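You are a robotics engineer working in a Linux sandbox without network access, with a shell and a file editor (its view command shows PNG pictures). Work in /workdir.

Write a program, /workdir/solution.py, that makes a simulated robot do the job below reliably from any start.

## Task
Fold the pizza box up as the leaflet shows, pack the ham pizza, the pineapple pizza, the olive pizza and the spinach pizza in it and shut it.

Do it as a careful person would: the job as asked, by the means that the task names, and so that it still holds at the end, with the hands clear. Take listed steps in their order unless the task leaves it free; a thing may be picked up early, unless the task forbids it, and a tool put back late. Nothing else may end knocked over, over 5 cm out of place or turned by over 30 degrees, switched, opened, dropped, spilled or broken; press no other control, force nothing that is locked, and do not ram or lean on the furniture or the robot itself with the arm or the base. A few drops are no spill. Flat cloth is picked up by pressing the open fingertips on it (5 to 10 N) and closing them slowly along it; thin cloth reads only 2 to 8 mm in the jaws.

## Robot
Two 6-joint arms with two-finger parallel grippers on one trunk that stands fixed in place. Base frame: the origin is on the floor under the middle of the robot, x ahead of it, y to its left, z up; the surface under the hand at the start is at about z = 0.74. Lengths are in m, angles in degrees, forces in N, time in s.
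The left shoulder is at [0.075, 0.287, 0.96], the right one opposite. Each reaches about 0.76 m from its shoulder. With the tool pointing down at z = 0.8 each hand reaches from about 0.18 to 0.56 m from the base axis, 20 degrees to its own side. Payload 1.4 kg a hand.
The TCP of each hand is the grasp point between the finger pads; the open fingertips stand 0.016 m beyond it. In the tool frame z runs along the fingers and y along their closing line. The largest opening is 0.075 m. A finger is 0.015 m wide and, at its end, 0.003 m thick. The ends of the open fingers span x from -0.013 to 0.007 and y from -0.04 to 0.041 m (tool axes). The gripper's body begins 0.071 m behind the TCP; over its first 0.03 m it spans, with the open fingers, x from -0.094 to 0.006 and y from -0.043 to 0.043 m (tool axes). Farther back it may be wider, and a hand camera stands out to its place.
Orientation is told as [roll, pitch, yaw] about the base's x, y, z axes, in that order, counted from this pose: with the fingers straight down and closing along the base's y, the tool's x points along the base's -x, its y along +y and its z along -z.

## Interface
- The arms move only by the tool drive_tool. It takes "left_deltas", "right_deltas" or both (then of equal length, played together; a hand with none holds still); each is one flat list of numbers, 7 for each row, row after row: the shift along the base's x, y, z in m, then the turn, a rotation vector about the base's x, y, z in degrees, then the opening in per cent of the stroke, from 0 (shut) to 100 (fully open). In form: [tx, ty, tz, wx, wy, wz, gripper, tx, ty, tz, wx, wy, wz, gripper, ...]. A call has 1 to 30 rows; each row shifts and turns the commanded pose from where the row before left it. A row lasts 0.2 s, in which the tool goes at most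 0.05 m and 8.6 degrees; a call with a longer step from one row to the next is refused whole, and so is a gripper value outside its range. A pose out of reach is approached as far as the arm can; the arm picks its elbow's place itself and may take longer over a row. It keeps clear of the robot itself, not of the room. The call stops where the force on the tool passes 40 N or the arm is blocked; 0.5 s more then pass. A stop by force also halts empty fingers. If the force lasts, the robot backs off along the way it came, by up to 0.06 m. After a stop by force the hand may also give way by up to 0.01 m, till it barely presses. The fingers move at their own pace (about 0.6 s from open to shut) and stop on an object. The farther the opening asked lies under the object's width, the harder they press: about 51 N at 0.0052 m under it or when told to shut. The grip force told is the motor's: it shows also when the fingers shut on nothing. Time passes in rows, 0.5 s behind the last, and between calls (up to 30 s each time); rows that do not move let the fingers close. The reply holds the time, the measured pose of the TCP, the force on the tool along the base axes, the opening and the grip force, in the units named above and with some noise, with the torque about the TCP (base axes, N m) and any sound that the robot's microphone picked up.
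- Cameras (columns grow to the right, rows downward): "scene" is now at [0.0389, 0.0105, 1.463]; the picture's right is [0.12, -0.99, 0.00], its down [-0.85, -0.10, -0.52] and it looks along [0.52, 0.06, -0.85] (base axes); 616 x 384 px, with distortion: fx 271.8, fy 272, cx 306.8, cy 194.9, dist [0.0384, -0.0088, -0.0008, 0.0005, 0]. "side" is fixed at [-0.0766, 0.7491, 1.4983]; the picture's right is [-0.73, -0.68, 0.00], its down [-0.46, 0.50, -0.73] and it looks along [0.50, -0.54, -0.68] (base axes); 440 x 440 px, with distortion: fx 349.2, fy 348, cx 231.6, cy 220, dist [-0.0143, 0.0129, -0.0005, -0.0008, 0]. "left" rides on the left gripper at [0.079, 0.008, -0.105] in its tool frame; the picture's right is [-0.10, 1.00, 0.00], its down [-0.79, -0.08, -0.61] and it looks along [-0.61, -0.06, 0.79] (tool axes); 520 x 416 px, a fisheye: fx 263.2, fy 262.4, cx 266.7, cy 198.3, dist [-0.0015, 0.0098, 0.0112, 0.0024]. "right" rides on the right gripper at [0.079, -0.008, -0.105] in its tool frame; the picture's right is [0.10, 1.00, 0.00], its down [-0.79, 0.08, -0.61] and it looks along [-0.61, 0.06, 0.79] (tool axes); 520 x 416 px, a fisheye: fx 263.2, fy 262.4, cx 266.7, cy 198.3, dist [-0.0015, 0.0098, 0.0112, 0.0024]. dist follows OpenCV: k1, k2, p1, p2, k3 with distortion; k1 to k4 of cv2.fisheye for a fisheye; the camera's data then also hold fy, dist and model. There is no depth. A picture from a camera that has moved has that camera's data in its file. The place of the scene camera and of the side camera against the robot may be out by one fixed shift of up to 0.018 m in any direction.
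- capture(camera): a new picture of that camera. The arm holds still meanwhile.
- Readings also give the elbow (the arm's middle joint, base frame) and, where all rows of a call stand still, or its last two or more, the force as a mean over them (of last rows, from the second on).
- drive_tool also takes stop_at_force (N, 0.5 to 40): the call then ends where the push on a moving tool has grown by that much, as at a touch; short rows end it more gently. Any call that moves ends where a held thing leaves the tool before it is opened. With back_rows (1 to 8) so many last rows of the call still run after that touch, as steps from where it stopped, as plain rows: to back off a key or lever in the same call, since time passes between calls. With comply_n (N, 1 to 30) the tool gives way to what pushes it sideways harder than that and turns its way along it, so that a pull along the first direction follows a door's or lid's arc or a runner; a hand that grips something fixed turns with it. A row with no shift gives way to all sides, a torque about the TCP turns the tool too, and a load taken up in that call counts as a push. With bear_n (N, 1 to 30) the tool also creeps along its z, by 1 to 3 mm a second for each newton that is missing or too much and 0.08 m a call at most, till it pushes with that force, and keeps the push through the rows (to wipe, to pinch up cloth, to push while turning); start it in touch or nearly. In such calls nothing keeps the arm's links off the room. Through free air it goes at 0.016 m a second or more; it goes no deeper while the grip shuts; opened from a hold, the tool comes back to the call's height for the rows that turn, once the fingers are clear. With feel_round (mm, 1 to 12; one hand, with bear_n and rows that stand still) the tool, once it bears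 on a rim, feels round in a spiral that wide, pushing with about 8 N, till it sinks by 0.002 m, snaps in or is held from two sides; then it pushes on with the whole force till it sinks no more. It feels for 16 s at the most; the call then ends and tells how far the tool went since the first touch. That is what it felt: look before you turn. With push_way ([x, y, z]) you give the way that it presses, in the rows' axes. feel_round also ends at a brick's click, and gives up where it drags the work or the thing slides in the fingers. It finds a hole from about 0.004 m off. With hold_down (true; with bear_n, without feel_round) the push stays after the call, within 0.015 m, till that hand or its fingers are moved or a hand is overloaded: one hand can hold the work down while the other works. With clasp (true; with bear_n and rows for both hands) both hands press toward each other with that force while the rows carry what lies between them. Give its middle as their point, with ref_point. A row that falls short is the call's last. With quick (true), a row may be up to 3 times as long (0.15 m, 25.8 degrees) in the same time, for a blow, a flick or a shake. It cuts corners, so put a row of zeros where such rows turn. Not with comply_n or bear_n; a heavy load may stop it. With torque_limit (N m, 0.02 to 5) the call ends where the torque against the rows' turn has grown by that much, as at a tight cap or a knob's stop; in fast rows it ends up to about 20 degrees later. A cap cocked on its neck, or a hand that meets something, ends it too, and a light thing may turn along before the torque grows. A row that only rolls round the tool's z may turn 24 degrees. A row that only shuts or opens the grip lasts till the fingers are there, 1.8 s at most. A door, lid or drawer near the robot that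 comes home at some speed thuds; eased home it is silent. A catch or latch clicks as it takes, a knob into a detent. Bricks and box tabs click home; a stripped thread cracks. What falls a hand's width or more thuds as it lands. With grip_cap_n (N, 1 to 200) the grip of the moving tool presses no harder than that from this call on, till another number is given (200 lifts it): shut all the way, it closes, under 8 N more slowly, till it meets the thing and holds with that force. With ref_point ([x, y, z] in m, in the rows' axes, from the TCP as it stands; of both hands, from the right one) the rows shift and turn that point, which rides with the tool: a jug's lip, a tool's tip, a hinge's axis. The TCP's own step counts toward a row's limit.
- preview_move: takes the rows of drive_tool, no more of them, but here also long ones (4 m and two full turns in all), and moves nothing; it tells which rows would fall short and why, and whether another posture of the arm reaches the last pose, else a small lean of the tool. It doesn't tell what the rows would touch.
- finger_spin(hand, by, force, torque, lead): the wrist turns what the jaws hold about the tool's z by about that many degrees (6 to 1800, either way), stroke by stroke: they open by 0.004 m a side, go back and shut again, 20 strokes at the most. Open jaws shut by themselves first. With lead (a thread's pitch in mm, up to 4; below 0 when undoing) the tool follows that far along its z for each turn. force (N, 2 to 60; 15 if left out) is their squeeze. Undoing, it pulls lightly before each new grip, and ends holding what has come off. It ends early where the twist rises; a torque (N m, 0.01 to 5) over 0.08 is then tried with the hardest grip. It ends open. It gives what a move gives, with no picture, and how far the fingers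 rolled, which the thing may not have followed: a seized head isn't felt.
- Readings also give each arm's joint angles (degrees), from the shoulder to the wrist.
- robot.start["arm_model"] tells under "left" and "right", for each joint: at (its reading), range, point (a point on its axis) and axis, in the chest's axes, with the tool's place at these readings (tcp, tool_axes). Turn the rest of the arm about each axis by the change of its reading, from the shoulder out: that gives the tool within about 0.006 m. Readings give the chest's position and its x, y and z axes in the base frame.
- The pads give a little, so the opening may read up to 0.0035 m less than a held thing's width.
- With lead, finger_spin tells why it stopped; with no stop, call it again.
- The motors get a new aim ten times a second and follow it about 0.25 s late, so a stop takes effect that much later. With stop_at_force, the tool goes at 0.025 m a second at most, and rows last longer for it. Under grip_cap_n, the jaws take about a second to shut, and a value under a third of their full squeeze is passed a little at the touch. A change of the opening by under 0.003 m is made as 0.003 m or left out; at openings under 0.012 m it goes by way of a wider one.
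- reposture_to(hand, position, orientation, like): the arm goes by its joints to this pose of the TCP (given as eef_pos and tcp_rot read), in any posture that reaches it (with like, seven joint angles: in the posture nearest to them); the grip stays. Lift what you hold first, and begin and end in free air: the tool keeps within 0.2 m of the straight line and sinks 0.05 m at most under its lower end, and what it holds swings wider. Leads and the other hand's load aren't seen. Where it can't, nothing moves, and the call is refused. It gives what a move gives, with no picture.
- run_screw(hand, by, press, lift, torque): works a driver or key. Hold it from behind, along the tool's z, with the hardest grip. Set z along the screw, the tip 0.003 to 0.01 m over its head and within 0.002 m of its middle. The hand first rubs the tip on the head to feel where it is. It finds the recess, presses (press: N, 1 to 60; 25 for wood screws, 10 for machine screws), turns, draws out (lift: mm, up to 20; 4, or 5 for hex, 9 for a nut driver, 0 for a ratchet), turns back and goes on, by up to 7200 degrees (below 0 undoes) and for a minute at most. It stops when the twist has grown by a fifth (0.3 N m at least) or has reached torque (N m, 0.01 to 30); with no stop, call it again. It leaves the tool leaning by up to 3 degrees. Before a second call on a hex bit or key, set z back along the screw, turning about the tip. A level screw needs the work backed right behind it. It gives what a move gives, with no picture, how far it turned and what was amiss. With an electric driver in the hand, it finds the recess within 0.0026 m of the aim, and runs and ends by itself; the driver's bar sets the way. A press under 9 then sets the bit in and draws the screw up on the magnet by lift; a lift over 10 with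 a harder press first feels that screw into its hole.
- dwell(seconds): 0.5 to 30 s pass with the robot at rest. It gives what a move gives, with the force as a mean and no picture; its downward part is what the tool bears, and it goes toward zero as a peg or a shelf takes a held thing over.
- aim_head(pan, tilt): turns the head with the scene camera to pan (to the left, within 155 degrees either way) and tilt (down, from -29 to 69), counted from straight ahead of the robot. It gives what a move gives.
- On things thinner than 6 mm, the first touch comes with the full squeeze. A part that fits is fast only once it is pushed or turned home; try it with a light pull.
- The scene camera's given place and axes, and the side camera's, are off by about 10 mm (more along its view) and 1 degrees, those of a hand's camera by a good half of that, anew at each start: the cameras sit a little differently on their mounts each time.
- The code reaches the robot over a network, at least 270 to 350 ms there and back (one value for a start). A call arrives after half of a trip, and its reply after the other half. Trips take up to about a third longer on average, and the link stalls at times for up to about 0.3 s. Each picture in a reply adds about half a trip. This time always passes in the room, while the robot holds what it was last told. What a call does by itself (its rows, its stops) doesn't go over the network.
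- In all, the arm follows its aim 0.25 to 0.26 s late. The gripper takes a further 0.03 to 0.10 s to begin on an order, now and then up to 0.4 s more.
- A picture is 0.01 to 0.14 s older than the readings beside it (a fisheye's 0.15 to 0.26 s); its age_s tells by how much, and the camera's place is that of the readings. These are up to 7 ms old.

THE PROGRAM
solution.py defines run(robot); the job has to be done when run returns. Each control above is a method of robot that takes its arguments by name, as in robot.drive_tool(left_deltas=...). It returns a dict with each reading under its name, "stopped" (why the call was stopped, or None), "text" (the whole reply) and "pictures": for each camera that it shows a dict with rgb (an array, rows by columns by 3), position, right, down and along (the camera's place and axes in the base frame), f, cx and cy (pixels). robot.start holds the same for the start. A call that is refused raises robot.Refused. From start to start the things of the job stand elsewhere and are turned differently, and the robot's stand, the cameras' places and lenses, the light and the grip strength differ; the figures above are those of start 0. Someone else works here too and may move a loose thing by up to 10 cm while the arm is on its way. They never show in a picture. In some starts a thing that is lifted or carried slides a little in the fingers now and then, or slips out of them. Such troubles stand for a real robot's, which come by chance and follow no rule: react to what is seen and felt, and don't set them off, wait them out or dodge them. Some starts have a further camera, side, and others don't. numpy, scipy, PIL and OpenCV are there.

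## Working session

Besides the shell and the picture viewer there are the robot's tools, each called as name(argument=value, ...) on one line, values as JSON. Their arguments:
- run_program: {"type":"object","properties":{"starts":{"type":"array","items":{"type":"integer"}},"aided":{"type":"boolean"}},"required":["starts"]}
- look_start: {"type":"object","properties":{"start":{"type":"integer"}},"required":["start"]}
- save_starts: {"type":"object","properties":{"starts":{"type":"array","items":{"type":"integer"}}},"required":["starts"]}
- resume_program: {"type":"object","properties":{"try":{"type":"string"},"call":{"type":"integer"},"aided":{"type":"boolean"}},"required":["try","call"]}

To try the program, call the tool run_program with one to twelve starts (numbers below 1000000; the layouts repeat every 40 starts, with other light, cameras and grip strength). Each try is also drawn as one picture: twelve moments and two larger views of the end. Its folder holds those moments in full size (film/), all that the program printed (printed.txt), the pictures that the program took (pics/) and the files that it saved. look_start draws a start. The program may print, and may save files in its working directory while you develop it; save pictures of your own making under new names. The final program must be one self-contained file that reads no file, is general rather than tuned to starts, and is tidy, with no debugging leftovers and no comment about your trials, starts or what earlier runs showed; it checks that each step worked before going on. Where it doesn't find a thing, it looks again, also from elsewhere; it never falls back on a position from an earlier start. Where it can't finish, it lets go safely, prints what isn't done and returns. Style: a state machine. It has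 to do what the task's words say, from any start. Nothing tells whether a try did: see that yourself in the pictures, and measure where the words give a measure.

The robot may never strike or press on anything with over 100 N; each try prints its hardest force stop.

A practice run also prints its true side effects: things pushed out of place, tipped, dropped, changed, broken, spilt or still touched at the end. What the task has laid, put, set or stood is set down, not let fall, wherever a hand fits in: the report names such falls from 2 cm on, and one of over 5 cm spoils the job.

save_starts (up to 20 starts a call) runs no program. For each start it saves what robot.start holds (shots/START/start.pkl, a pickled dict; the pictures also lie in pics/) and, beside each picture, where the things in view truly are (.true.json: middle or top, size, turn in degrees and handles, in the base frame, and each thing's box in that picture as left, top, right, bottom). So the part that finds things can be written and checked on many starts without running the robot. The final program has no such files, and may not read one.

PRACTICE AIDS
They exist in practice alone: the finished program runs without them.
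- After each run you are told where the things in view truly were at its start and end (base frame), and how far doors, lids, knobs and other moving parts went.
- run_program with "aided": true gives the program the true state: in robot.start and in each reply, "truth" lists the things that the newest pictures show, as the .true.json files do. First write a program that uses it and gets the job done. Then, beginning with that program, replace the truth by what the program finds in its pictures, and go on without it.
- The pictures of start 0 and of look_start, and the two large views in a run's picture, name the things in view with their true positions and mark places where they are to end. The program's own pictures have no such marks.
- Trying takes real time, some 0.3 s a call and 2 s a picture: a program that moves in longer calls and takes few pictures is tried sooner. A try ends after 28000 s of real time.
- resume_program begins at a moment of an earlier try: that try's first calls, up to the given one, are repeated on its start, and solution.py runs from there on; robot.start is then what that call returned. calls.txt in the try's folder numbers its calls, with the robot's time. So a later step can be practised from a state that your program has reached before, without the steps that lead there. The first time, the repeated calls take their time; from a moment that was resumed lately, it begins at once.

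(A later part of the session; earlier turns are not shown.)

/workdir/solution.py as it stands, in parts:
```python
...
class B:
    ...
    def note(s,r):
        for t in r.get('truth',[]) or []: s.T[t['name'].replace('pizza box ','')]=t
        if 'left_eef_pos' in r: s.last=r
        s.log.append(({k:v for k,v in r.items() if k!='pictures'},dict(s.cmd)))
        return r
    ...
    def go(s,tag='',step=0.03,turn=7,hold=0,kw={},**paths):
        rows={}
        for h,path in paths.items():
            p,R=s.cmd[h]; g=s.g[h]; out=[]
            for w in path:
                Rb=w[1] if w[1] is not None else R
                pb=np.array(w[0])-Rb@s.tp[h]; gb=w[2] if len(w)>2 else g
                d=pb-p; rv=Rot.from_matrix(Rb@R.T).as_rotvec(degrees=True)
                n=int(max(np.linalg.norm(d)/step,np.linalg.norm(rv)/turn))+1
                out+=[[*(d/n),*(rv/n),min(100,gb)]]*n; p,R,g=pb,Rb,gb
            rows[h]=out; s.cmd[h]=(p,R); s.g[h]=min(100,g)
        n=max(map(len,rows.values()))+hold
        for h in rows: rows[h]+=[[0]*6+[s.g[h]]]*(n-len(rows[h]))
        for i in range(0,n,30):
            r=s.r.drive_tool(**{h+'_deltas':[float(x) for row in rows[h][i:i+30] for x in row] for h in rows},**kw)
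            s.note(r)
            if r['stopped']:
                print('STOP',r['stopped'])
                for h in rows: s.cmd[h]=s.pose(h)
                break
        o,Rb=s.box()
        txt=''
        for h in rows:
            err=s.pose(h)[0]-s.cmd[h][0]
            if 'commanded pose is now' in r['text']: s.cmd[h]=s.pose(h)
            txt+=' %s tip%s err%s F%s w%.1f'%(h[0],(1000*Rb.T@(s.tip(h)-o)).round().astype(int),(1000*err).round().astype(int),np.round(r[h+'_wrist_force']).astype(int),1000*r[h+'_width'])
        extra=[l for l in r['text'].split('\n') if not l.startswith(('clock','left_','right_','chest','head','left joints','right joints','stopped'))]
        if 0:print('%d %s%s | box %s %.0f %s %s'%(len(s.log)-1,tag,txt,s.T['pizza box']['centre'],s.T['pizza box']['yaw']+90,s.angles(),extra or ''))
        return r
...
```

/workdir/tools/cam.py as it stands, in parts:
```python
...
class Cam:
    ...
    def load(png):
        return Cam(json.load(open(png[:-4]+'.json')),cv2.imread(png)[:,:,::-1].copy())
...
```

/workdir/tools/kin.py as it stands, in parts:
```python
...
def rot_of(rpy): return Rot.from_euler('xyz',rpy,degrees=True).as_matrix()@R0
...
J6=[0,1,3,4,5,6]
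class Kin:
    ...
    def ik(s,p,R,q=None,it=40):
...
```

```bash
cd /workdir; cat > tools/fric.py <<'E'
import sys,pickle; sys.path.insert(0,'tools')
from kin import *
np.set_printoptions(precision=2,suppress=True,linewidth=200)
for run in sys.argv[1:]:
  for h in ('left','right'):
    L=pickle.load(open(run+'/log.pkl','rb')); K=Kin(L[0][0]['arm_model'][h])
    D=[];prev=None
    for r,cmd in L:
        if h+'_joint angles' not in r or r['text']=='taken': continue
        q=np.radians(r[h+'_joint angles'])[J6]
        qm,_=K.ik(np.array(r[h+'_eef_pos']),rot_of(r[h+'_tcp_rot']),q)
        qc,e=K.ik(cmd[h][0],cmd[h][1],q)
        if prev is not None and np.abs(qc-prev[0]).max()<1e-3:
            D[-1][3]=np.degrees(qc-qm)
        elif prev is not None:
            D.append([np.degrees(qc-prev[0]),np.degrees(qm-prev[1]),np.degrees(qc-qm),None,np.degrees(qm)])
        prev=(qc,qm)
    out=[]
    for j in range(6):
        pos=[d[2][j] for d in D if 0.3<d[1][j]]; neg=[d[2][j] for d in D if d[1][j]<-0.3]
        p2=[d[3][j] for d in D if 0.3<d[1][j] and d[3] is not None]; n2=[d[3][j] for d in D if d[1][j]<-0.3 and d[3] is not None]
        out.append('%.2f(%.2f)/%.2f(%.2f) [%.2f/%.2f]'%(np.mean(pos),np.std(pos),np.mean(neg),np.std(neg),np.mean(p2),np.mean(n2)))
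    print(run[-6:],h[0],' | '.join(out))
for d in D[:14]: print(d[0],d[1],d[2],d[3])
E
python3 tools/fric.py runs/010_start*
```

```text
start1 l 0.35(0.18)/-0.26(0.15) [0.28/-0.21] | 1.18(0.23)/-1.01(0.58) [1.08/-1.13] | 0.39(0.63)/-1.11(0.17) [0.33/-0.94] | 1.01(0.47)/-1.06(0.52) [0.49/-0.72] | 0.89(0.79)/-1.24(0.50) [0.49/-0.72] | 0.96(0.35)/-0.91(0.46) [0.66/-0.36]
start1 r 0.19(0.18)/-0.52(0.20) [0.12/-0.49] | 1.02(0.25)/-0.98(0.73) [0.95/-1.07] | 0.54(0.59)/-0.94(0.25) [0.63/-0.83] | 1.16(0.49)/-1.19(0.78) [0.67/-0.45] | 0.66(0.72)/-0.83(0.65) [0.52/-0.54] | 1.50(0.70)/-1.32(0.91) [0.51/-0.67]
start2 l 0.26(0.19)/-0.25(0.26) [0.22/-0.30] | 1.09(0.29)/-0.84(0.72) [1.01/-1.08] | 0.15(0.95)/-1.31(0.20) [0.19/-1.26] | 1.19(0.44)/-0.60(0.79) [0.85/-0.22] | 0.67(0.77)/-0.90(0.63) [0.42/-0.55] | 0.74(0.29)/-1.12(0.61) [0.49/-0.56]
start2 r 0.23(0.17)/-0.54(0.18) [0.17/-0.52] | 1.14(0.38)/-0.80(0.52) [1.06/-0.64] | 0.64(0.25)/-1.28(0.22) [0.46/-1.13] | 1.06(0.39)/-1.31(0.63) [0.61/-0.37] | 0.70(0.50)/-0.85(0.69) [0.57/-0.55] | 1.40(0.78)/-1.18(0.62) [0.48/-0.77]
start3 l 0.46(0.14)/-0.38(0.32) [0.46/-0.29] | 1.14(0.13)/-0.70(0.69) [1.07/-0.91] | 0.49(0.77)/-1.21(0.13) [0.51/-1.12] | 1.15(0.58)/-1.33(0.61) [0.67/-0.74] | 1.19(0.68)/-0.91(0.79) [0.51/-0.46] | 1.00(0.45)/-1.29(0.91) [0.70/-0.43]
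start3 r 0.34(0.15)/-0.37(0.07) [0.24/-0.35] | 1.32(0.12)/-0.90(0.27) [1.29/-0.75] | 0.68(0.31)/-1.42(0.14) [0.49/-1.22] | 1.27(0.56)/-1.83(0.86) [0.76/-0.82] | 1.03(0.31)/-0.75(0.83) [0.57/-0.53] | 1.37(0.95)/-1.05(0.63) [0.39/-0.52]
[ 13.57 -25.87  20.99   5.58  -0.19  13.07] [ 13.2  -25.19  19.72   5.27  -0.22  12.6 ] [ 0.37 -0.68  1.26  0.31  0.02  0.47] None
[ 33.22  21.77  11.03 -50.04 -17.25  64.99] [ 33.56  19.71  12.29 -47.18 -16.25  63.4 ] [ 0.03  1.39  0.01 -2.55 -0.97  2.06] [ 0.01  1.32  0.09 -0.8  -0.63  0.33]
[-0.06  1.98 -2.2   0.23 -0.02 -0.06] [ 0.04  2.02 -0.64 -0.16 -0.02 -0.01] [-0.09  1.28 -1.48 -0.41 -0.63  0.27] None
[ 3.17 -1.36 -0.09  0.53  0.95  3.17] [ 2.8  -0.1  -0.03 -0.04  0.04  2.69] [ 0.29  0.02 -1.54  0.17  0.28  0.74] [ 0.25  0.02 -1.47  0.13  0.24  0.39]
[ 0.27 -0.53  0.57 -0.11  0.08  0.27] [ 0.12 -0.04  0.01  0.01 -0.1   0.16] [ 0.39 -0.46 -0.92  0.01  0.42  0.49] None
[ -4.75  10.39  -5.35  12.78 -12.25 -44.35] [ -4.07   8.83  -4.78  10.88 -10.69 -41.  ] [-0.29  1.09 -1.48  1.91 -1.13 -2.86] [-0.25  1.02 -1.38  1.06 -0.88 -0.66]
[ 0.07  0.75 -0.12 -0.66  0.    0.07] [ 0.03  0.64 -0.16 -0.2   0.01  0.04] [-0.22  1.13 -1.35  0.59 -0.89 -0.63] None
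[ 1.93 -1.7   3.9  -3.2   0.02  2.17] [ 1.14 -0.05  1.74 -1.57 -0.07  0.83] [ 0.57 -0.52  0.81 -1.04 -0.79  0.71] [ 0.48 -0.53  0.71 -0.62 -0.79  0.27]
[-1.2   0.11  0.1   0.42 -0.02 -1.35] [-0.4   0.05 -0.02  0.08 -0.   -0.22] [-0.32 -0.47  0.83 -0.28 -0.8  -0.86] None
[ -4.04  -2.13 -15.62  20.57  15.04  23.69] [ -3.89  -2.04 -13.54  18.08  12.79  21.03] [-0.47 -0.56 -1.25  2.21  1.45  1.81] [-0.46 -0.59 -0.89  0.33  0.61  0.44]
[-0.8   3.7  -2.8  -0.7   0.03 -0.83] [-0.94  1.73 -2.2  -0.23  0.06 -0.11] [-0.33  1.37 -1.49 -0.15  0.58 -0.28] None
[-3.57  1.68 -0.33 -0.5   0.17 -3.66] [-3.49  1.53 -0.42 -0.2   0.17 -2.88] [-0.41  1.53 -1.41 -0.45  0.57 -1.06] [-0.4   1.49 -1.33 -0.48  0.52 -0.75]
[ 0.39 -0.17 -0.1   0.18 -0.02  0.4 ] [ 0.12  0.02 -0.07  0.05 -0.    0.02] [-0.12  1.31 -1.35 -0.35  0.5  -0.37] None
[ 17.11   2.99  -6.66   5.97   3.33 -13.01] [ 16.69   2.99  -6.4    3.94   2.89 -12.01] [ 0.3   1.3  -1.62  1.67  0.94 -1.37] [ 0.05  1.22 -1.27  1.1   0.5  -0.49]
```

```bash
cd /workdir
cat > src/motion.py <<'E'
import numpy as np
import cv2
from scipy.spatial.transform import Rotation

HANDS = ('left', 'right')
DOWN = np.diag([-1.0, 1.0, -1.0])
JOINTS = [0, 1, 3, 4, 5, 6]
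STIFFNESS = np.array([80.0, 80.0, 80.0, 10.0, 10.0, 10.0])
DRAG = np.radians([0.33, 1.05, 0.85, 0.55, 0.55, 0.55])
SAG = np.radians([-0.04, 0.08, -0.35, 0.0, 0.0, 0.0])
STROKE = 0.075


def turn(axis, degrees):
    return Rotation.from_euler(axis, degrees, degrees=True).as_matrix()


def rotation(vector):
    return cv2.Rodrigues(np.asarray(vector, float))[0]


def rotvec(matrix):
    return Rotation.from_matrix(matrix).as_rotvec()


class Chain:
    """Kinematics of one arm."""

    def __init__(self, model, chest):
        self.rest = np.radians(model['at'])[JOINTS]
        self.limits = np.radians(model['range'])[JOINTS]
        self.points = np.array(model['point'])[JOINTS] + chest
        axes = np.array(model['axis'])[JOINTS]
        self.axes = axes / np.linalg.norm(axes, axis=1)[:, None]
        self.tcp = np.array(model['tcp']) + chest
        self.tool = Rotation.from_matrix(np.array(model['tool_axes']).T).as_matrix()

    def forward(self, q, point=np.zeros(3)):
        rot, shift = np.eye(3), np.zeros(3)
        points, axes = np.empty((6, 3)), np.empty((6, 3))
        for i in range(6):
            points[i], axes[i] = rot @ self.points[i] + shift, rot @ self.axes[i]
            step = rotation(self.axes[i] * (q[i] - self.rest[i]))
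            shift = shift + rot @ (self.points[i] - step @ self.points[i])
            rot = rot @ step
        tool = rot @ self.tool
        place = rot @ self.tcp + shift + tool @ point
        return place, tool, np.vstack([np.cross(axes, place - points).T, axes.T])

    def inverse(self, place, tool, q, point=np.zeros(3), margin=0.0):
        weight = np.array([1, 1, 1, 0.1, 0.1, 0.1])
        for _ in range(30):
            p, r, jac = self.forward(q, point)
            error = np.r_[place - p, rotvec(tool @ r.T)] * weight
            if np.linalg.norm(error) < 1e-4:
                break
            jac = jac * weight[:, None]
            step = jac.T @ np.linalg.solve(jac @ jac.T + 2e-5 * np.eye(6), error)
            step *= min(1.0, 0.4 / np.abs(step).max())
            q = np.clip(q + step, self.limits[:, 0] + margin, self.limits[:, 1] - margin)
        return q, np.linalg.norm(error)


class Pose:
    """A point of the fingers at a place, with the tool's axes, the opening and the force it should exert."""

    def __init__(self, place, tool, gap=0.0, finger=0, push=(0, 0, 0), speed=0.15):
        self.place, self.tool, self.gap, self.finger = np.array(place, float), tool, gap, finger
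        self.push, self.speed = np.array(push, float), speed

    def point(self, gap=None):
        return np.array([-0.001, self.finger * (self.gap if gap is None else gap) / 2, 0.016])

    def but(self, **changes):
        return Pose(**{**self.__dict__, **changes})


class Arm:
    """Turns wanted poses into rows, allowing for the joints' give and friction."""

    def __init__(self, name, start):
        self.name = name
        self.chain = Chain(start['arm_model'][name], np.array(start['chest position']))
        self.read(start)
        self.reset()

    def read(self, reply):
        n = self.name
        self.tcp = np.array(reply[n + '_eef_pos'])
        self.tool = turn('xyz', reply[n + '_tcp_rot']) @ DOWN
        self.width = reply[n + '_width']
        self.force = np.array(reply[n + '_wrist_force'])
        self.q = self.chain.inverse(self.tcp, self.tool, np.radians(reply[n + '_joint angles'])[JOINTS])[0]

    def reset(self):
        self.aim = self.tcp, self.tool
        gap = self.want.gap if hasattr(self, 'want') else self.width
        self.want = Pose(np.zeros(3), self.tool, gap)
        self.want.place = self.tcp + self.tool @ self.want.point()
        self.q_want, self.lead, self.trim = self.q, np.zeros(6), np.zeros(6)

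    def tip(self, finger=None):
        pose = self.want if finger is None else self.want.but(finger=finger)
        return self.tcp + self.tool @ pose.point(self.width)

    def row(self, place, tool, point, push, gap):
        q, miss = self.chain.inverse(place, tool, self.q_want, point, np.radians(2))
        self.miss = max(self.miss, miss)
        self.lead = np.clip(self.lead + (q - self.q_want) / np.radians(0.15), -1, 1)
        self.q_want = q
        give = self.chain.forward(q, point)[2][:3].T @ push / STIFFNESS
        aim = np.clip(q + SAG + DRAG * self.lead + give + self.trim, *self.chain.limits.T)
        p, r, _ = self.chain.forward(aim)
        shift, twist = p - self.aim[0], np.degrees(rotvec(r @ self.aim[1].T))
        self.aim = p, r
        count = int(max(np.linalg.norm(shift) / 0.049, np.linalg.norm(twist) / 8.5)) + 1
        return [[*(shift / count), *(twist / count), min(100.0, 100 * gap / STROKE)]] * count

    def rows(self, path):
        rows, self.miss = [], 0.0
        for goal in path:
            old = self.want
            point = goal.point()
            start = old.place + old.tool @ (point - old.point())
            twist = rotvec(goal.tool @ old.tool.T)
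            count = int(max(np.linalg.norm(goal.place - start) / (0.2 * goal.speed), np.linalg.norm(twist) / np.radians(7),
                            np.linalg.norm(goal.push - old.push) / 4)) + 1
            for s in np.arange(1, count + 1) / count:
                rows += self.row(start + s * (goal.place - start), rotation(s * twist) @ old.tool, point,
                                 old.push + s * (goal.push - old.push), goal.gap)
            self.want = goal
        return rows
E
cat > src/dev1.py <<'E'

import pickle
np.set_printoptions(precision=4,suppress=True,linewidth=200)
class B:
    def __init__(s,robot):
        s.r=robot; s.T={}; s.log=[]; s.arms={h:Arm(h,robot.start) for h in HANDS}; s.note(robot.start)
        s.L=s.arms['left']; s.R=s.arms['right']
    def note(s,r):
        for t in r.get('truth',[]) or []: s.T[t['name'].replace('pizza box ','')]=t
        if 'left_eef_pos' in r:
            s.last=r
            for a in s.arms.values(): a.read(r)
        s.log.append(({k:v for k,v in r.items() if k!='pictures'},{h:a.aim for h,a in s.arms.items()}))
        return r
    def save(s): pickle.dump(s.log,open('log.pkl','wb'))
    def box(s):
        t=s.T['pizza box']; return np.array([*t['centre'][:2],0.74]),turn('z',t['yaw']+90)
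    def P(s,u,v,z,rot=np.eye(3),gap=0,finger=0,F=(0,0,0),sp=0.15):
        o,Rb=s.frame
        return Pose(o+Rb@np.array([u,v,z])/1000,Rb@rot@DOWN,gap/1000,finger,Rb@np.array(F,float),sp)
    def angles(s):
        ab=lambda n:{'lid':'lid','lid flap':'flap'}.get(n,''.join(w[0] for w in n.split()))
        return ' '.join('%s=%.0f'%(ab(n),t['now']) for n,t in sorted(s.T.items()) if 'now' in t and abs(t['now'])>1.6)
    def pic(s,c='scene'): return s.note(s.r.capture(camera=c))
    def go(s,tag='',hold=0,kw={},**paths):
        rows={h:s.arms[h].rows(p if isinstance(p,list) else [p]) for h,p in paths.items()}
        n=max(map(len,rows.values()))+hold
        for h in rows: rows[h]+=[[0]*6+[rows[h][-1][6]]]*(n-len(rows[h]))
        for i in range(0,n,30):
            r=s.note(s.r.drive_tool(**{h+'_deltas':[float(x) for row in rows[h][i:i+30] for x in row] for h in rows},**kw))
            if r['stopped']:
                print('STOP',r['stopped'])
                for h in rows: s.arms[h].reset()
                break
        if tag: s.show(tag,rows)
        return r
    def show(s,tag,hands=()):
        o,Rb=s.box(); txt=''; r=s.last
        f=lambda v:' '.join('%d'%round(x) for x in v)
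        for h in hands:
            a=s.arms[h]
            txt+=' %s[%s] e[%s] F[%s] w%.0f%s'%(h[0].upper(),f(1000*Rb.T@(a.tip()-o)),f(1000*Rb.T@(a.tip()-a.want.place)),f(-Rb.T@a.force),1000*a.width,' MISS %.3f'%a.miss if a.miss>0.002 else '')
        extra=[l for l in r['text'].split('\n') if not l.startswith(('clock','left_','right_','chest','head','left joints','right joints','stopped'))]
        t=s.T['pizza box']
        print('%d %s%s | %s %.0f %s %s'%(len(s.log)-1,tag,txt,f(1000*np.array(t['centre'])),t['yaw']+90,s.angles(),extra or ''))
X=lambda a:turn('x',a)
Y=lambda a:turn('y',a)
Z=lambda a:turn('z',a)
sin=lambda a:np.sin(np.radians(a))
cos=lambda a:np.cos(np.radians(a))
E
cat > build.sh <<'E'
cat src/motion.py src/dev1.py exp.py > solution.py
E
cat > exp.py <<'E'
def run(robot):
    b=B(robot); b.frame=b.box(); P=b.P
    b.go('app',left=P(0,200,100,X(-10),75,1),right=P(20,0,100,X(35)))
    b.pic('scene')
    b.go('low',left=P(-10,152,12,X(-10),75,1),right=P(20,0,12,X(35)),hold=2)
    b.go('press',left=P(-10,152,0,X(-10),75,1,(0,0,-3),0.03),right=P(20,0,3,X(35),F=(0,0,-12),sp=0.03),hold=1)
    b.go('slide',left=P(-10,142,0,X(-10),75,1,(0,-6,-2),0.02),hold=2)
    for a in (5,12,20,30,45,60,75,90):
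        b.go('lift%d'%a,left=P(-10,94+48*cos(a),48*sin(a),X(-10),75,1,(0,-5*cos(a)-2*sin(a),-5*sin(a)*(a<40)+2*cos(a)),0.03))
    b.pic('left');b.pic('scene')
    b.go('off',left=[P(-10,150,50,X(-10),75,1),P(-10,150,100,X(-10),75,1),P(-10,170,100,X(-20)),P(-10,170,35,X(-20))])
    b.note(robot.dwell(seconds=5));b.show('wait')
    for v in (95,80,70,60,50):
        b.go('push',left=P(-10,v,35,X(-30),F=(0,-3,0),sp=0.05),hold=1)
        b.go('off',left=P(-10,140,35,X(-30)))
    b.pic('scene')
    b.save()
E
sh build.sh
```

```text
(no output)
```

run_program(starts=[0], aided=true)

```text
start 0: the program ran to its end; ended at 52 s after 28 calls; force stops 0; side effects: pizza box is still touched; picture: runs/011_start0/film.png
truly, at the start (base frame, m): pizza box middle [0.373, 0.142, 0.741], turned -92.0 degrees; ham pizza middle [0.41, -0.065, 0.759], turned 70.0 degrees; pizza box inside top [0.374, 0.142, 0.743], turned -92.0 degrees; pineapple pizza middle [0.379, -0.15, 0.759], turned 140.0 degrees; olive pizza middle [0.494, -0.096, 0.759], turned -150.0 degrees; spinach pizza middle [0.463, -0.181, 0.759], turned -80.0 degrees; small beech board middle [0.437, -0.123, 0.745], turned 70.0 degrees; pizza box right front ear middle [0.254, 0.028, 0.741], turned to -0.0 degrees (shut 90.0, open 0.0); pizza box front wall middle [0.26, 0.146, 0.741], turned to -0.0 degrees (shut 90.0, open 0.0); pizza box wall top middle [0.232, 0.147, 0.741], turned to -0.0 degrees (shut 90.0, open 0.0); pizza box inner wall middle [0.205, 0.148, 0.741], turned to 0.0 degrees (shut 90.0, open 0.0); pizza box right side middle [0.369, 0.024, 0.741], turned to 0.0 degrees (shut 90.0, open 0.0); pizza box left front ear middle [0.262, 0.264, 0.741], turned to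 -0.0 degrees (shut 90.0, open 0.0); pizza box left side middle [0.376, 0.261, 0.741], turned to 0.0 degrees (shut 90.0, open 0.0); napkin middle [0.536, -0.398, 0.759], its own corners [[0.519, -0.476, 0.741], [0.457, -0.378, 0.741], [0.627, -0.301, 0.741], [0.66, -0.479, 0.741]], 32% lying open; pizza box right back ear middle [0.482, 0.021, 0.741], turned to 0.0 degrees (shut 90.0, open 0.0)
truly, at the end (base frame, m): pizza box middle [0.373, 0.143, 0.741], turned -92.0 degrees; ham pizza middle [0.41, -0.065, 0.759], turned 70.0 degrees; pizza box inside top [0.374, 0.143, 0.743], turned -92.0 degrees; pineapple pizza middle [0.379, -0.15, 0.759], turned 140.0 degrees; olive pizza middle [0.494, -0.096, 0.759], turned -150.0 degrees; spinach pizza middle [0.463, -0.181, 0.759], turned -80.0 degrees; pizza box left side middle [0.376, 0.261, 0.742], turned to 0.3 degrees (shut 90.0, open 0.0); pizza box back wall middle [0.486, 0.139, 0.741], turned to 0.0 degrees (shut 90.0, open 0.0); pizza box right side middle [0.369, 0.025, 0.741], turned to 0.0 degrees (shut 90.0, open 0.0); pizza box left front ear middle [0.262, 0.264, 0.742], turned to -0.0 degrees (shut 90.0, open 0.0); pizza box front wall middle [0.26, 0.146, 0.741], turned to -0.0 degrees (shut 90.0, open 0.0); pizza box left back ear middle [0.489, 0.257, 0.742], turned to 0.0 degrees (shut 90.0, open 0.0); pizza box right back ear middle [0.482, 0.021, 0.742], turned to 0.0 degrees (shut 90.0, open 0.0); pizza box wall top middle [0.232, 0.147, 0.741], turned to -0.0 degrees (shut 90.0, open 0.0); pizza box right front ear middle [0.254, 0.028, 0.742], turned to -0.0 degrees (shut 90.0, open 0.0); pizza box inner wall middle [0.205, 0.148, 0.741], turned to -0.0 degrees (shut 90.0, open 0.0)
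truly, parts that move: pizza box right front ear turns from 90 (shut) to 0 (open) degrees: -0 at the start, -0 to -0 on the way, -0 at the end; pizza box front wall turns from 90 (shut) to 0 (open) degrees: -0 at the start, -0 to -0 on the way, -0 at the end; pizza box wall top turns from 90 (shut) to 0 (open) degrees: -0 at the start, -0 to -0 on the way, -0 at the end; pizza box inner wall turns from 90 (shut) to 0 (open) degrees: 0 at the start, 0 to 0 on the way, -0 at the end; pizza box right side turns from 90 (shut) to 0 (open) degrees: 0 at the start, 0 to 0 on the way, 0 at the end; pizza box left front ear turns from 90 (shut) to 0 (open) degrees: -0 at the start, -0 to -0 on the way, -0 at the end; pizza box left side turns from 90 (shut) to 0 (open) degrees: 0 at the start, 0 to 7.4 on the way, 0.3 at the end; pizza box right back ear turns from 90 (shut) to 0 (open) degrees: 0 at the start, 0 to 0 on the way, 0 at the end
1 app L[1 201 99] e[1 1 -1] F[6 3 1] w75 R[18 -7 98] e[-2 -7 -2] F[8 6 0] w0 | 373 142 741 -2  
3 low L[-11 152 11] e[-1 0 -1] F[-1 -2 -2] w75 R[19 -1 12] e[-1 -1 0] F[-1 -1 -2] w0 | 373 142 741 -2  
4 press L[-12 152 -1] e[-2 0 -1] F[-1 -1 -7] w75 R[16 -5 1] e[-4 -5 -2] F[-2 1 -16] w0 | 373 142 741 -2  
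5 slide L[-12 144 -1] e[-2 2 -1] F[-2 -7 -6] w75 | 373 142 741 -2  
6 lift5 L[-12 139 2] e[-2 -3 -2] F[-1 -5 5] w75 | 373 142 741 -2 ls=2 
7 lift12 L[-12 139 7] e[-2 -2 -3] F[2 -5 6] w75 | 373 142 741 -2 ls=7 
8 lift20 L[-10 115 16] e[0 -24 0] F[0 -1 4] w75 | 373 142 741 -2  
9 lift30 L[-8 111 22] e[2 -25 -2] F[1 0 4] w75 | 373 142 741 -2  
10 lift45 L[-7 103 36] e[3 -24 2] F[1 -1 3] w75 | 373 142 741 -2  
11 lift60 L[-8 96 42] e[2 -22 1] F[1 -1 4] w75 | 373 142 741 -2  
12 lift75 L[-8 88 47] e[2 -18 0] F[1 -2 4] w75 | 373 142 741 -2  
13 lift90 L[-8 81 49] e[2 -13 1] F[1 -1 4] w75 | 373 142 741 -2  
16 off L[-15 171 36] e[-5 2 1] F[-1 0 -1] w0 | 373 143 741 -2  
17 wait | 373 143 741 -2  
18 push L[-13 84 38] e[-3 -10 3] F[-1 -1 -3] w0 | 373 143 741 -2  
19 off L[-5 137 36] e[5 -2 1] F[6 2 -1] w0 | 373 143 741 -2  
20 push L[-12 68 38] e[-2 -11 3] F[-6 -3 2] w0 | 373 143 741 -2  
21 off L[-3 139 35] e[7 0 0] F[6 2 -1] w0 | 373 143 741 -2  
22 push L[-12 59 37] e[-2 -10 2] F[-5 -2 2] w0 | 373 143 741 -2  
23 off L[-5 138 34] e[5 -1 -1] F[6 3 -2] w0 | 373 143 741 -2  
24 push L[-13 49 36] e[-3 -10 1] F[-6 -2 3] w0 | 373 143 741 -2  
25 off L[-3 138 37] e[7 -1 2] F[6 2 -1] w0 | 373 143 741 -2  
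26 push L[-11 41 38] e[-2 -8 3] F[-6 -2 2] w0 | 373 143 741 -2  
27 off L[-6 138 36] e[4 -1 1] F[6 2 -2] w0 | 373 143 741 -2
```

```bash
cd /workdir; cat > exp.py <<'E'
def run(robot):
    b=B(robot); b.frame=b.box(); P=b.P
    b.go('app',left=P(0,200,100,X(-10),75,1),right=P(20,0,100,X(35)))
    b.pic('scene')
    b.go('low',left=P(-10,152,12,X(-10),75,1),right=P(20,0,12,X(35)),hold=2)
    b.go('press',right=P(20,0,3,X(35),F=(0,0,-14),sp=0.03),hold=1)
    for tilt,N,sp in [(10,6,0.08),(10,11,0.03),(20,8,0.03),(0,8,0.03),(-8,8,0.03),(20,11,0.08),(10,11,0.08)]:
        print('tilt',tilt,'N',N,'sp',sp); b.frame=b.box(); r=X(-tilt)
        b.go(left=[P(-10,152,12,r,75,1),P(-10,152,0,r,75,1,(0,0,-3),0.03),P(-10,142,0,r,75,1,(0,-N,-2),0.02)],hold=2); b.show('slide',['left'])
        b.go('lift',left=[P(-10,94+48*cos(a),48*sin(a),r,75,1,(0,-N*cos(a)+2*sin(a),2*cos(a)-N*sin(a)*0.5),sp) for a in (22,)])
        b.go('back',left=[P(-10,138,18,r,75,1),P(-10,160,22,r,75,1)])
        if b.T['left side']['now']>3: b.go('flat',left=[P(-10,160,60,X(-20),75,1),P(-10,135,50,X(-20),75,1),P(-10,135,0,X(-20),75,1,(0,0,-6),0.05),P(-10,150,20,X(-20),75,1)])
    b.save()
E
sh build.sh
```

```text
(no output)
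```

run_program(starts=[0], aided=true)

```text
start 0: the program ran to its end; ended at 51 s after 25 calls; force stops 0; side effects: pizza box is still touched; picture: runs/012_start0/film.png
truly, at the start (base frame, m): pizza box middle [0.373, 0.142, 0.741], turned -92.0 degrees; ham pizza middle [0.41, -0.065, 0.759], turned 70.0 degrees; pizza box inside top [0.374, 0.142, 0.743], turned -92.0 degrees; pineapple pizza middle [0.379, -0.15, 0.759], turned 140.0 degrees; olive pizza middle [0.494, -0.096, 0.759], turned -150.0 degrees; spinach pizza middle [0.463, -0.181, 0.759], turned -80.0 degrees; small beech board middle [0.437, -0.123, 0.745], turned 70.0 degrees; pizza box right front ear middle [0.254, 0.028, 0.741], turned to -0.0 degrees (shut 90.0, open 0.0); pizza box front wall middle [0.26, 0.146, 0.741], turned to -0.0 degrees (shut 90.0, open 0.0); pizza box wall top middle [0.232, 0.147, 0.741], turned to -0.0 degrees (shut 90.0, open 0.0); pizza box inner wall middle [0.205, 0.148, 0.741], turned to 0.0 degrees (shut 90.0, open 0.0); pizza box right side middle [0.369, 0.024, 0.741], turned to 0.0 degrees (shut 90.0, open 0.0); pizza box left front ear middle [0.262, 0.264, 0.741], turned to -0.0 degrees (shut 90.0, open 0.0); pizza box left side middle [0.376, 0.261, 0.741], turned to 0.0 degrees (shut 90.0, open 0.0); napkin middle [0.536, -0.398, 0.759], its own corners [[0.519, -0.476, 0.741], [0.457, -0.378, 0.741], [0.627, -0.301, 0.741], [0.66, -0.479, 0.741]], 32% lying open; pizza box right back ear middle [0.482, 0.021, 0.741], turned to 0.0 degrees (shut 90.0, open 0.0)
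truly, at the end (base frame, m): pizza box middle [0.373, 0.142, 0.741], turned -92.0 degrees; ham pizza middle [0.41, -0.065, 0.759], turned 70.0 degrees; pizza box inside top [0.375, 0.142, 0.743], turned -92.0 degrees; pineapple pizza middle [0.379, -0.15, 0.759], turned 140.0 degrees; olive pizza middle [0.494, -0.096, 0.759], turned -150.0 degrees; spinach pizza middle [0.463, -0.181, 0.759], turned -80.0 degrees; pizza box left side middle [0.376, 0.26, 0.741], turned to 0.0 degrees (shut 90.0, open 0.0); pizza box back wall middle [0.486, 0.139, 0.741], turned to 0.1 degrees (shut 90.0, open 0.0); pizza box right side middle [0.37, 0.024, 0.742], turned to 0.1 degrees (shut 90.0, open 0.0); pizza box left front ear middle [0.261, 0.263, 0.742], turned to 0.0 degrees (shut 90.0, open 0.0); pizza box left back ear middle [0.489, 0.256, 0.742], turned to 0.2 degrees (shut 90.0, open 0.0); pizza box front wall middle [0.26, 0.145, 0.742], turned to 0.1 degrees (shut 90.0, open 0.0); pizza box right back ear middle [0.482, 0.021, 0.742], turned to 0.1 degrees (shut 90.0, open 0.0); pizza box wall top middle [0.232, 0.146, 0.742], turned to -0.0 degrees (shut 90.0, open 0.0); pizza box right front ear middle [0.255, 0.027, 0.742], turned to 0.0 degrees (shut 90.0, open 0.0); pizza box inner wall middle [0.205, 0.147, 0.742], turned to -0.0 degrees (shut 90.0, open 0.0)
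truly, parts that move: pizza box right front ear turns from 90 (shut) to 0 (open) degrees: -0 at the start, -0 to -0 on the way, 0 at the end; pizza box front wall turns from 90 (shut) to 0 (open) degrees: -0 at the start, -0 to 0.1 on the way, 0.1 at the end; pizza box wall top turns from 90 (shut) to 0 (open) degrees: -0 at the start, -0 to -0 on the way, -0 at the end; pizza box inner wall turns from 90 (shut) to 0 (open) degrees: 0 at the start, 0 to 0 on the way, -0 at the end; pizza box right side turns from 90 (shut) to 0 (open) degrees: 0 at the start, 0 to 0.1 on the way, 0.1 at the end; pizza box left front ear turns from 90 (shut) to 0 (open) degrees: -0 at the start, -0 to -0 on the way, 0 at the end; pizza box left side turns from 90 (shut) to 0 (open) degrees: 0 at the start, 0 to 14.2 on the way, 0 at the end; pizza box right back ear turns from 90 (shut) to 0 (open) degrees: 0 at the start, 0 to 0.1 on the way, 0.1 at the end
1 app L[0 201 99] e[0 1 -1] F[6 3 1] w75 R[18 -6 99] e[-2 -6 -1] F[8 6 0] w0 | 373 142 741 -2  
3 low L[-11 152 10] e[-1 0 -2] F[-1 -2 -2] w75 R[19 -1 12] e[-1 -1 0] F[-1 -1 -2] w0 | 373 142 741 -2  
4 press R[16 -6 1] e[-4 -6 -2] F[0 2 -18] w0 | 373 142 741 -2  
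tilt 10 N 6 sp 0.08
5 slide L[-13 141 0] e[-3 -1 0] F[1 -6 -6] w75 | 373 142 741 -2  
6 lift L[-8 126 17] e[2 -13 -1] F[0 -2 3] w75 | 373 142 741 -2  
7 back L[-8 156 22] e[2 -4 0] F[0 -1 3] w75 | 373 142 741 -2  
tilt 10 N 11 sp 0.03
8 slide L[-12 137 0] e[-2 -5 0] F[0 -12 -5] w75 | 373 142 741 -2  
9 lift L[-12 136 12] e[-2 -2 -6] F[1 -11 6] w75 | 373 142 741 -2 ls=13 
10 back L[-8 155 20] e[2 -5 -2] F[0 1 4] w75 | 373 142 741 -2  
tilt 20 N 8 sp 0.03
11 slide L[-10 138 1] e[0 -4 1] F[-6 -10 -1] w75 | 373 142 741 -2  
12 lift L[-10 109 22] e[0 -29 4] F[1 0 4] w75 | 373 142 741 -2  
13 back L[-6 156 22] e[4 -4 0] F[1 0 2] w75 | 373 142 741 -2  
tilt 0 N 8 sp 0.03
14 slide L[-10 138 0] e[0 -4 0] F[7 -9 -6] w75 | 373 142 741 -2  
15 lift L[-3 112 17] e[7 -26 -1] F[1 1 3] w75 | 373 142 741 -2  
16 back L[-10 159 21] e[0 -1 -1] F[-5 0 2] w75 | 373 142 741 -2  
tilt -8 N 8 sp 0.03
17 slide L[-12 142 12] e[-2 0 12] F[6 -10 -12] w74 | 373 142 741 -2  
18 lift L[-3 107 13] e[7 -31 -5] F[0 -1 3] w75 | 373 142 741 -2  
19 back L[-11 157 20] e[-1 -3 -2] F[-5 1 2] w75 | 373 142 741 -2  
tilt 20 N 11 sp 0.08
20 slide L[-11 136 1] e[-1 -6 1] F[-4 -12 -1] w75 | 373 142 741 -2  
21 lift L[-12 128 14] e[-2 -10 -4] F[2 -3 4] w75 | 373 142 741 -2  
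22 back L[-8 156 20] e[2 -4 -2] F[1 0 3] w75 | 373 142 741 -2  
tilt 10 N 11 sp 0.08
23 slide L[-13 137 0] e[-3 -5 0] F[0 -10 -5] w75 | 373 142 741 -2  
24 lift L[-12 135 12] e[-2 -3 -6] F[1 -9 7] w75 | 373 142 741 -2 ls=14 
25 back L[-7 159 21] e[3 -1 -1] F[-2 0 4] w75 | 373 142 741 -2
```

```bash
cd /workdir; cat > exp.py <<'E'
def run(robot):
    b=B(robot); b.frame=b.box(); P=b.P
    b.go('app',left=P(0,200,100,X(-10),75,1),right=P(20,0,100,X(35)))
    b.pic('scene')
    b.go('low',left=P(-10,152,12,X(-10),75,1),right=P(20,0,12,X(35)),hold=2)
    b.go('press',right=P(20,0,3,X(35),F=(0,3,-16),sp=0.03),hold=1)
    r=X(-10); N=13
    b.go('slide',left=[P(-10,152,0,r,75,1,(0,0,-3),0.03),P(-10,142,0,r,75,1,(0,-N,-2),0.02)],hold=2)
    for a,N in ((10,13),(20,13),(30,12),(40,10),(50,8),(60,6),(75,4),(90,3)):
        T=2.5
        b.go('lift%d'%a,left=P(-10,94+48*cos(a),48*sin(a),r,75,1,(0,-N*cos(a)-T*sin(a),-N*sin(a)+T*cos(a)),0.03))
    b.pic('left');b.pic('scene')
    b.go('off',left=[P(-10,150,50,X(-10),75,1),P(-10,150,100,X(-10),75,1),P(-10,170,100,X(-20)),P(-10,170,35,X(-20))])
    b.note(robot.dwell(seconds=5));b.show('wait')
    if b.T['left side']['now']>20:
      for v in (95,80,70,60,50):
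        b.go('push',left=P(-10,v,35,X(-30),F=(0,-3,0),sp=0.05),hold=1)
        b.go('off',left=P(-10,140,35,X(-30)))
    b.pic('scene')
    b.save()
E
sh build.sh
```

```text
(no output)
```

run_program(starts=[0], aided=true)

```text
start 0: the program ran to its end; ended at 32 s after 18 calls; force stops 0; side effects: pizza box is still touched; picture: runs/013_start0/film.png
truly, at the start (base frame, m): pizza box middle [0.373, 0.142, 0.741], turned -92.0 degrees; ham pizza middle [0.41, -0.065, 0.759], turned 70.0 degrees; pizza box inside top [0.374, 0.142, 0.743], turned -92.0 degrees; pineapple pizza middle [0.379, -0.15, 0.759], turned 140.0 degrees; olive pizza middle [0.494, -0.096, 0.759], turned -150.0 degrees; spinach pizza middle [0.463, -0.181, 0.759], turned -80.0 degrees; small beech board middle [0.437, -0.123, 0.745], turned 70.0 degrees; pizza box right front ear middle [0.254, 0.028, 0.741], turned to -0.0 degrees (shut 90.0, open 0.0); pizza box front wall middle [0.26, 0.146, 0.741], turned to -0.0 degrees (shut 90.0, open 0.0); pizza box wall top middle [0.232, 0.147, 0.741], turned to -0.0 degrees (shut 90.0, open 0.0); pizza box inner wall middle [0.205, 0.148, 0.741], turned to 0.0 degrees (shut 90.0, open 0.0); pizza box right side middle [0.369, 0.024, 0.741], turned to 0.0 degrees (shut 90.0, open 0.0); pizza box left front ear middle [0.262, 0.264, 0.741], turned to -0.0 degrees (shut 90.0, open 0.0); pizza box left side middle [0.376, 0.261, 0.741], turned to 0.0 degrees (shut 90.0, open 0.0); napkin middle [0.536, -0.398, 0.759], its own corners [[0.519, -0.476, 0.741], [0.457, -0.378, 0.741], [0.627, -0.301, 0.741], [0.66, -0.479, 0.741]], 32% lying open; pizza box right back ear middle [0.482, 0.021, 0.741], turned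 to 0.0 degrees (shut 90.0, open 0.0)
truly, at the end (base frame, m): pizza box middle [0.373, 0.142, 0.741], turned -92.0 degrees; ham pizza middle [0.41, -0.065, 0.759], turned 70.0 degrees; pizza box inside top [0.374, 0.142, 0.743], turned -92.0 degrees; pineapple pizza middle [0.379, -0.15, 0.759], turned 140.0 degrees; olive pizza middle [0.494, -0.096, 0.759], turned -150.0 degrees; spinach pizza middle [0.463, -0.181, 0.759], turned -80.0 degrees; pizza box left side middle [0.376, 0.26, 0.744], turned to 7.1 degrees (shut 90.0, open 0.0); pizza box back wall middle [0.486, 0.139, 0.741], turned to 0.1 degrees (shut 90.0, open 0.0); pizza box right side middle [0.369, 0.024, 0.741], turned to 0.0 degrees (shut 90.0, open 0.0); pizza box left front ear middle [0.261, 0.263, 0.744], turned to 0.0 degrees (shut 90.0, open 0.0); pizza box front wall middle [0.26, 0.146, 0.741], turned to -0.0 degrees (shut 90.0, open 0.0); pizza box right back ear middle [0.482, 0.021, 0.742], turned to 0.1 degrees (shut 90.0, open 0.0); pizza box left back ear middle [0.489, 0.257, 0.744], turned to 0.1 degrees (shut 90.0, open 0.0); pizza box wall top middle [0.232, 0.146, 0.742], turned to -0.0 degrees (shut 90.0, open 0.0); pizza box right front ear middle [0.254, 0.028, 0.742], turned to -0.0 degrees (shut 90.0, open 0.0); pizza box inner wall middle [0.205, 0.147, 0.742], turned to -0.0 degrees (shut 90.0, open 0.0)
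truly, parts that move: pizza box right front ear turns from 90 (shut) to 0 (open) degrees: -0 at the start, -0 to -0 on the way, -0 at the end; pizza box front wall turns from 90 (shut) to 0 (open) degrees: -0 at the start, -0 to -0 on the way, -0 at the end; pizza box wall top turns from 90 (shut) to 0 (open) degrees: -0 at the start, -0 to -0 on the way, -0 at the end; pizza box inner wall turns from 90 (shut) to 0 (open) degrees: 0 at the start, 0 to 0 on the way, -0 at the end; pizza box right side turns from 90 (shut) to 0 (open) degrees: 0 at the start, 0 to 0 on the way, 0 at the end; pizza box left front ear turns from 90 (shut) to 0 (open) degrees: -0 at the start, -0 to -0 on the way, 0 at the end; pizza box left side turns from 90 (shut) to 0 (open) degrees: 0 at the start, 0 to 25 on the way, 7.1 at the end; pizza box right back ear turns from 90 (shut) to 0 (open) degrees: 0 at the start, 0 to 0.1 on the way, 0.1 at the end
1 app L[1 201 99] e[1 1 -1] F[6 3 1] w75 R[18 -6 98] e[-2 -6 -2] F[8 6 0] w0 | 373 142 741 -2  
3 low L[-11 153 10] e[-1 1 -2] F[-1 -2 -2] w75 R[19 -1 12] e[-1 -1 0] F[-1 -1 -2] w0 | 373 142 741 -2  
4 press R[16 -5 1] e[-4 -5 -2] F[0 5 -20] w0 | 373 142 741 -2  
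5 slide L[-12 136 0] e[-2 -6 0] F[-2 -13 -5] w75 | 373 142 741 -2  
6 lift10 L[-12 136 6] e[-2 -5 -3] F[1 -13 4] w75 | 373 142 741 -2 ls=6 
7 lift20 L[-12 135 10] e[-2 -4 -7] F[0 -14 5] w75 | 373 142 741 -2 ls=11 
8 lift30 L[-13 134 13] e[-3 -1 -11] F[1 -14 5] w75 | 373 142 741 -2 ls=15 
9 lift40 L[-13 132 21] e[-3 1 -10] F[2 -12 4] w75 | 373 142 741 -2 ls=25 
10 lift50 L[-11 92 31] e[-1 -32 -6] F[0 0 3] w75 | 373 142 741 -2 ls=7 
11 lift60 L[-8 90 36] e[2 -28 -5] F[0 -2 3] w75 | 373 142 741 -2 ls=7 
12 lift75 L[-9 86 42] e[1 -20 -4] F[0 0 3] w75 | 373 142 741 -2 ls=7 
13 lift90 L[-9 80 44] e[1 -14 -4] F[2 -2 2] w75 | 373 142 741 -2 ls=7 
16 off L[-16 173 35] e[-6 3 0] F[0 -1 -1] w0 | 373 142 741 -2 ls=7 
17 wait | 373 142 741 -2 ls=7
```

```bash
cd /workdir
cat > exp.py <<'E'
def run(robot):
    b=B(robot); b.frame=b.box(); P=b.P
    b.go(left=P(0,200,100,X(-10),75,1),right=P(20,0,100,X(35)))
    b.pic('scene')
    b.go(left=P(-10,155,12,X(-10),75,1),right=P(20,0,12,X(35)),hold=2)
    b.go('press',right=P(20,0,3,X(35),F=(0,5,-18),sp=0.03),hold=1)
    r=X(-10); N=18
    b.go('slide',left=[P(-10,155,0,r,75,1,(0,0,-3),0.03),P(-10,142,0,r,75,1,(0,-N,-2),0.02)],hold=2)
    for a,T in ((10,3),(20,5),(28,5),(36,5)):
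        b.go('lift%d'%a,left=P(-10,94+48*cos(a),48*sin(a),r,75,1,(0,-N*cos(a)-T*sin(a),-N*sin(a)+T*cos(a)),0.03))
    b.go('off',left=[P(-10,135,25,r,75,1),P(-10,165,20,r,75,1),P(-10,165,5,X(-50),0,1)])
    b.go('wedge',left=P(-10,128,3,X(-50),0,1,sp=0.03))
    for v,z in ((122,12),(115,22),(105,30),(95,34)):
        b.go('up',left=P(-10,v,z,X(-50),0,1,(0,-2,1),sp=0.03))
    b.pic('left')
    for v in (85,75,65,55):
        b.go('push',left=P(-10,v,33,X(-40),F=(0,-5,0),sp=0.05),hold=1)
        b.go('off',left=P(-10,135,35,X(-40)))
    b.note(robot.dwell(seconds=10));b.show('wait')
    b.pic('scene')
    b.save()
E
sh build.sh
```

```text
(no output)
```

run_program(starts=[0], aided=true)

```text
start 0: the program ran to its end; ended at 56 s after 26 calls; force stops 0; side effects: pizza box is still touched; picture: runs/014_start0/film.png
truly, at the start (base frame, m): pizza box middle [0.373, 0.142, 0.741], turned -92.0 degrees; ham pizza middle [0.41, -0.065, 0.759], turned 70.0 degrees; pizza box inside top [0.374, 0.142, 0.743], turned -92.0 degrees; pineapple pizza middle [0.379, -0.15, 0.759], turned 140.0 degrees; olive pizza middle [0.494, -0.096, 0.759], turned -150.0 degrees; spinach pizza middle [0.463, -0.181, 0.759], turned -80.0 degrees; small beech board middle [0.437, -0.123, 0.745], turned 70.0 degrees; pizza box right front ear middle [0.254, 0.028, 0.741], turned to -0.0 degrees (shut 90.0, open 0.0); pizza box front wall middle [0.26, 0.146, 0.741], turned to -0.0 degrees (shut 90.0, open 0.0); pizza box wall top middle [0.232, 0.147, 0.741], turned to -0.0 degrees (shut 90.0, open 0.0); pizza box inner wall middle [0.205, 0.148, 0.741], turned to 0.0 degrees (shut 90.0, open 0.0); pizza box right side middle [0.369, 0.024, 0.741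], turned to 0.0 degrees (shut 90.0, open 0.0); pizza box left front ear middle [0.262, 0.264, 0.741], turned to -0.0 degrees (shut 90.0, open 0.0); pizza box left side middle [0.376, 0.261, 0.741], turned to 0.0 degrees (shut 90.0, open 0.0); napkin middle [0.536, -0.398, 0.759], its own corners [[0.519, -0.476, 0.741], [0.457, -0.378, 0.741], [0.627, -0.301, 0.741], [0.66, -0.479, 0.741]], 32% lying open; pizza box right back ear middle [0.482, 0.021, 0.741], turned to 0.0 degrees (shut 90.0, open 0.0)
truly, at the end (base frame, m): pizza box middle [0.373, 0.142, 0.741], turned -91.0 degrees; ham pizza middle [0.41, -0.066, 0.759], turned 70.0 degrees; pizza box inside top [0.375, 0.142, 0.743], turned -91.0 degrees; pineapple pizza middle [0.379, -0.15, 0.759], turned 140.0 degrees; olive pizza middle [0.494, -0.097, 0.759], turned -150.0 degrees; spinach pizza middle [0.463, -0.181, 0.759], turned -80.0 degrees; pizza box left side middle [0.375, 0.243, 0.765], turned to 73.6 degrees (shut 90.0, open 0.0); pizza box back wall middle [0.486, 0.14, 0.741], turned to 0.1 degrees (shut 90.0, open 0.0); pizza box right side middle [0.371, 0.024, 0.742], turned to 0.1 degrees (shut 90.0, open 0.0); pizza box left front ear middle [0.26, 0.245, 0.764], turned to -0.6 degrees (shut 90.0, open 0.0); pizza box left back ear middle [0.488, 0.241, 0.764], turned to -0.6 degrees (shut 90.0, open 0.0); pizza box front wall middle [0.26, 0.144, 0.742], turned to 0.1 degrees (shut 90.0, open 0.0); pizza box right back ear middle [0.483, 0.022, 0.742], turned to 0.1 degrees (shut 90.0, open 0.0); pizza box wall top middle [0.232, 0.145, 0.742], turned to -0.0 degrees (shut 90.0, open 0.0); pizza box right front ear middle [0.256, 0.026, 0.742], turned to -0.0 degrees (shut 90.0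, open 0.0); pizza box inner wall middle [0.206, 0.145, 0.742], turned to -0.0 degrees (shut 90.0, open 0.0)
truly, parts that move: pizza box right front ear turns from 90 (shut) to 0 (open) degrees: -0 at the start, -0 to -0 on the way, -0 at the end; pizza box front wall turns from 90 (shut) to 0 (open) degrees: -0 at the start, -0 to 0.2 on the way, 0.1 at the end; pizza box wall top turns from 90 (shut) to 0 (open) degrees: -0 at the start, -0 to -0 on the way, -0 at the end; pizza box inner wall turns from 90 (shut) to 0 (open) degrees: 0 at the start, 0 to 0 on the way, -0 at the end; pizza box right side turns from 90 (shut) to 0 (open) degrees: 0 at the start, 0 to 0.1 on the way, 0.1 at the end; pizza box left front ear turns from 90 (shut) to 0 (open) degrees: -0 at the start, -4.6 to -0 on the way, -0.6 at the end; pizza box left side turns from 90 (shut) to 0 (open) degrees: 0 at the start, 0 to 137.2 on the way, 73.6 at the end; pizza box right back ear turns from 90 (shut) to 0 (open) degrees: 0 at the start, 0 to 0.1 on the way, 0.1 at the end
4 press R[15 -5 0] e[-5 -5 -3] F[0 6 -21] w0 | 373 142 741 -2  
5 slide L[-13 134 0] e[-3 -7 0] F[2 -18 -5] w75 | 373 143 741 -2  
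6 lift10 L[-11 135 5] e[-3 -8 -3] F[2 -18 5] w75 | 373 141 741 -1 ls=5 
7 lift20 L[-11 133 12] e[-3 -7 -4] F[2 -20 4] w75 | 373 141 741 -1 ls=14 
8 lift28 L[-11 132 15] e[-3 -5 -8] F[1 -20 4] w75 | 373 141 741 -1 ls=17 
9 lift36 L[-11 131 19] e[-3 -3 -9] F[1 -20 2] w75 | 373 141 741 -1 ls=23 
10 off L[-1 170 2] e[6 3 -3] F[4 4 -2] w0 | 373 141 741 -1 ls=8 
11 wedge L[-8 138 3] e[0 9 0] F[-4 -10 1] w0 | 373 141 741 -1 ls=8 
12 up L[-8 136 7] e[0 13 -5] F[-1 -12 3] w0 | 373 141 741 -1 ls=12 
13 up L[-8 135 14] e[0 18 -8] F[-2 -13 3] w0 | 373 141 741 -1 ls=20 
14 up L[-8 132 20] e[0 25 -10] F[-3 -15 3] w0 | 373 141 741 -1 ls=28 
15 up L[-7 120 27] e[1 24 -7] F[-4 -12 0] w0 | 373 141 741 -1 ls=46 
17 push L[-7 90 29] e[1 4 -4] F[-4 -9 3] w0 | 373 141 741 -1 ls=98 
18 off L[0 135 34] e[7 -1 -1] F[4 2 -2] w0 | 373 141 741 -1 ls=49 
19 push L[-12 76 33] e[-3 0 0] F[-2 -7 3] w0 | 373 141 741 -1 ls=120 
20 off L[2 138 35] e[10 2 0] F[4 3 -2] w0 | 373 141 741 -1 ls=61 
21 push L[-11 66 32] e[-2 0 -1] F[-5 -7 3] w0 | 373 141 741 -1 ls=134 
22 off L[0 135 34] e[8 -1 -1] F[5 2 -2] w0 | 373 141 741 -1 ls=69 
23 push L[-10 61 33] e[-1 4 0] F[-5 -10 1] w0 | 373 141 741 -1 lbe=-5 lfe=-5 ls=137 
24 off L[1 135 37] e[9 0 2] F[6 3 -1] w0 | 373 142 741 -1 ls=74 
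25 wait | 373 142 741 -1 ls=74
```

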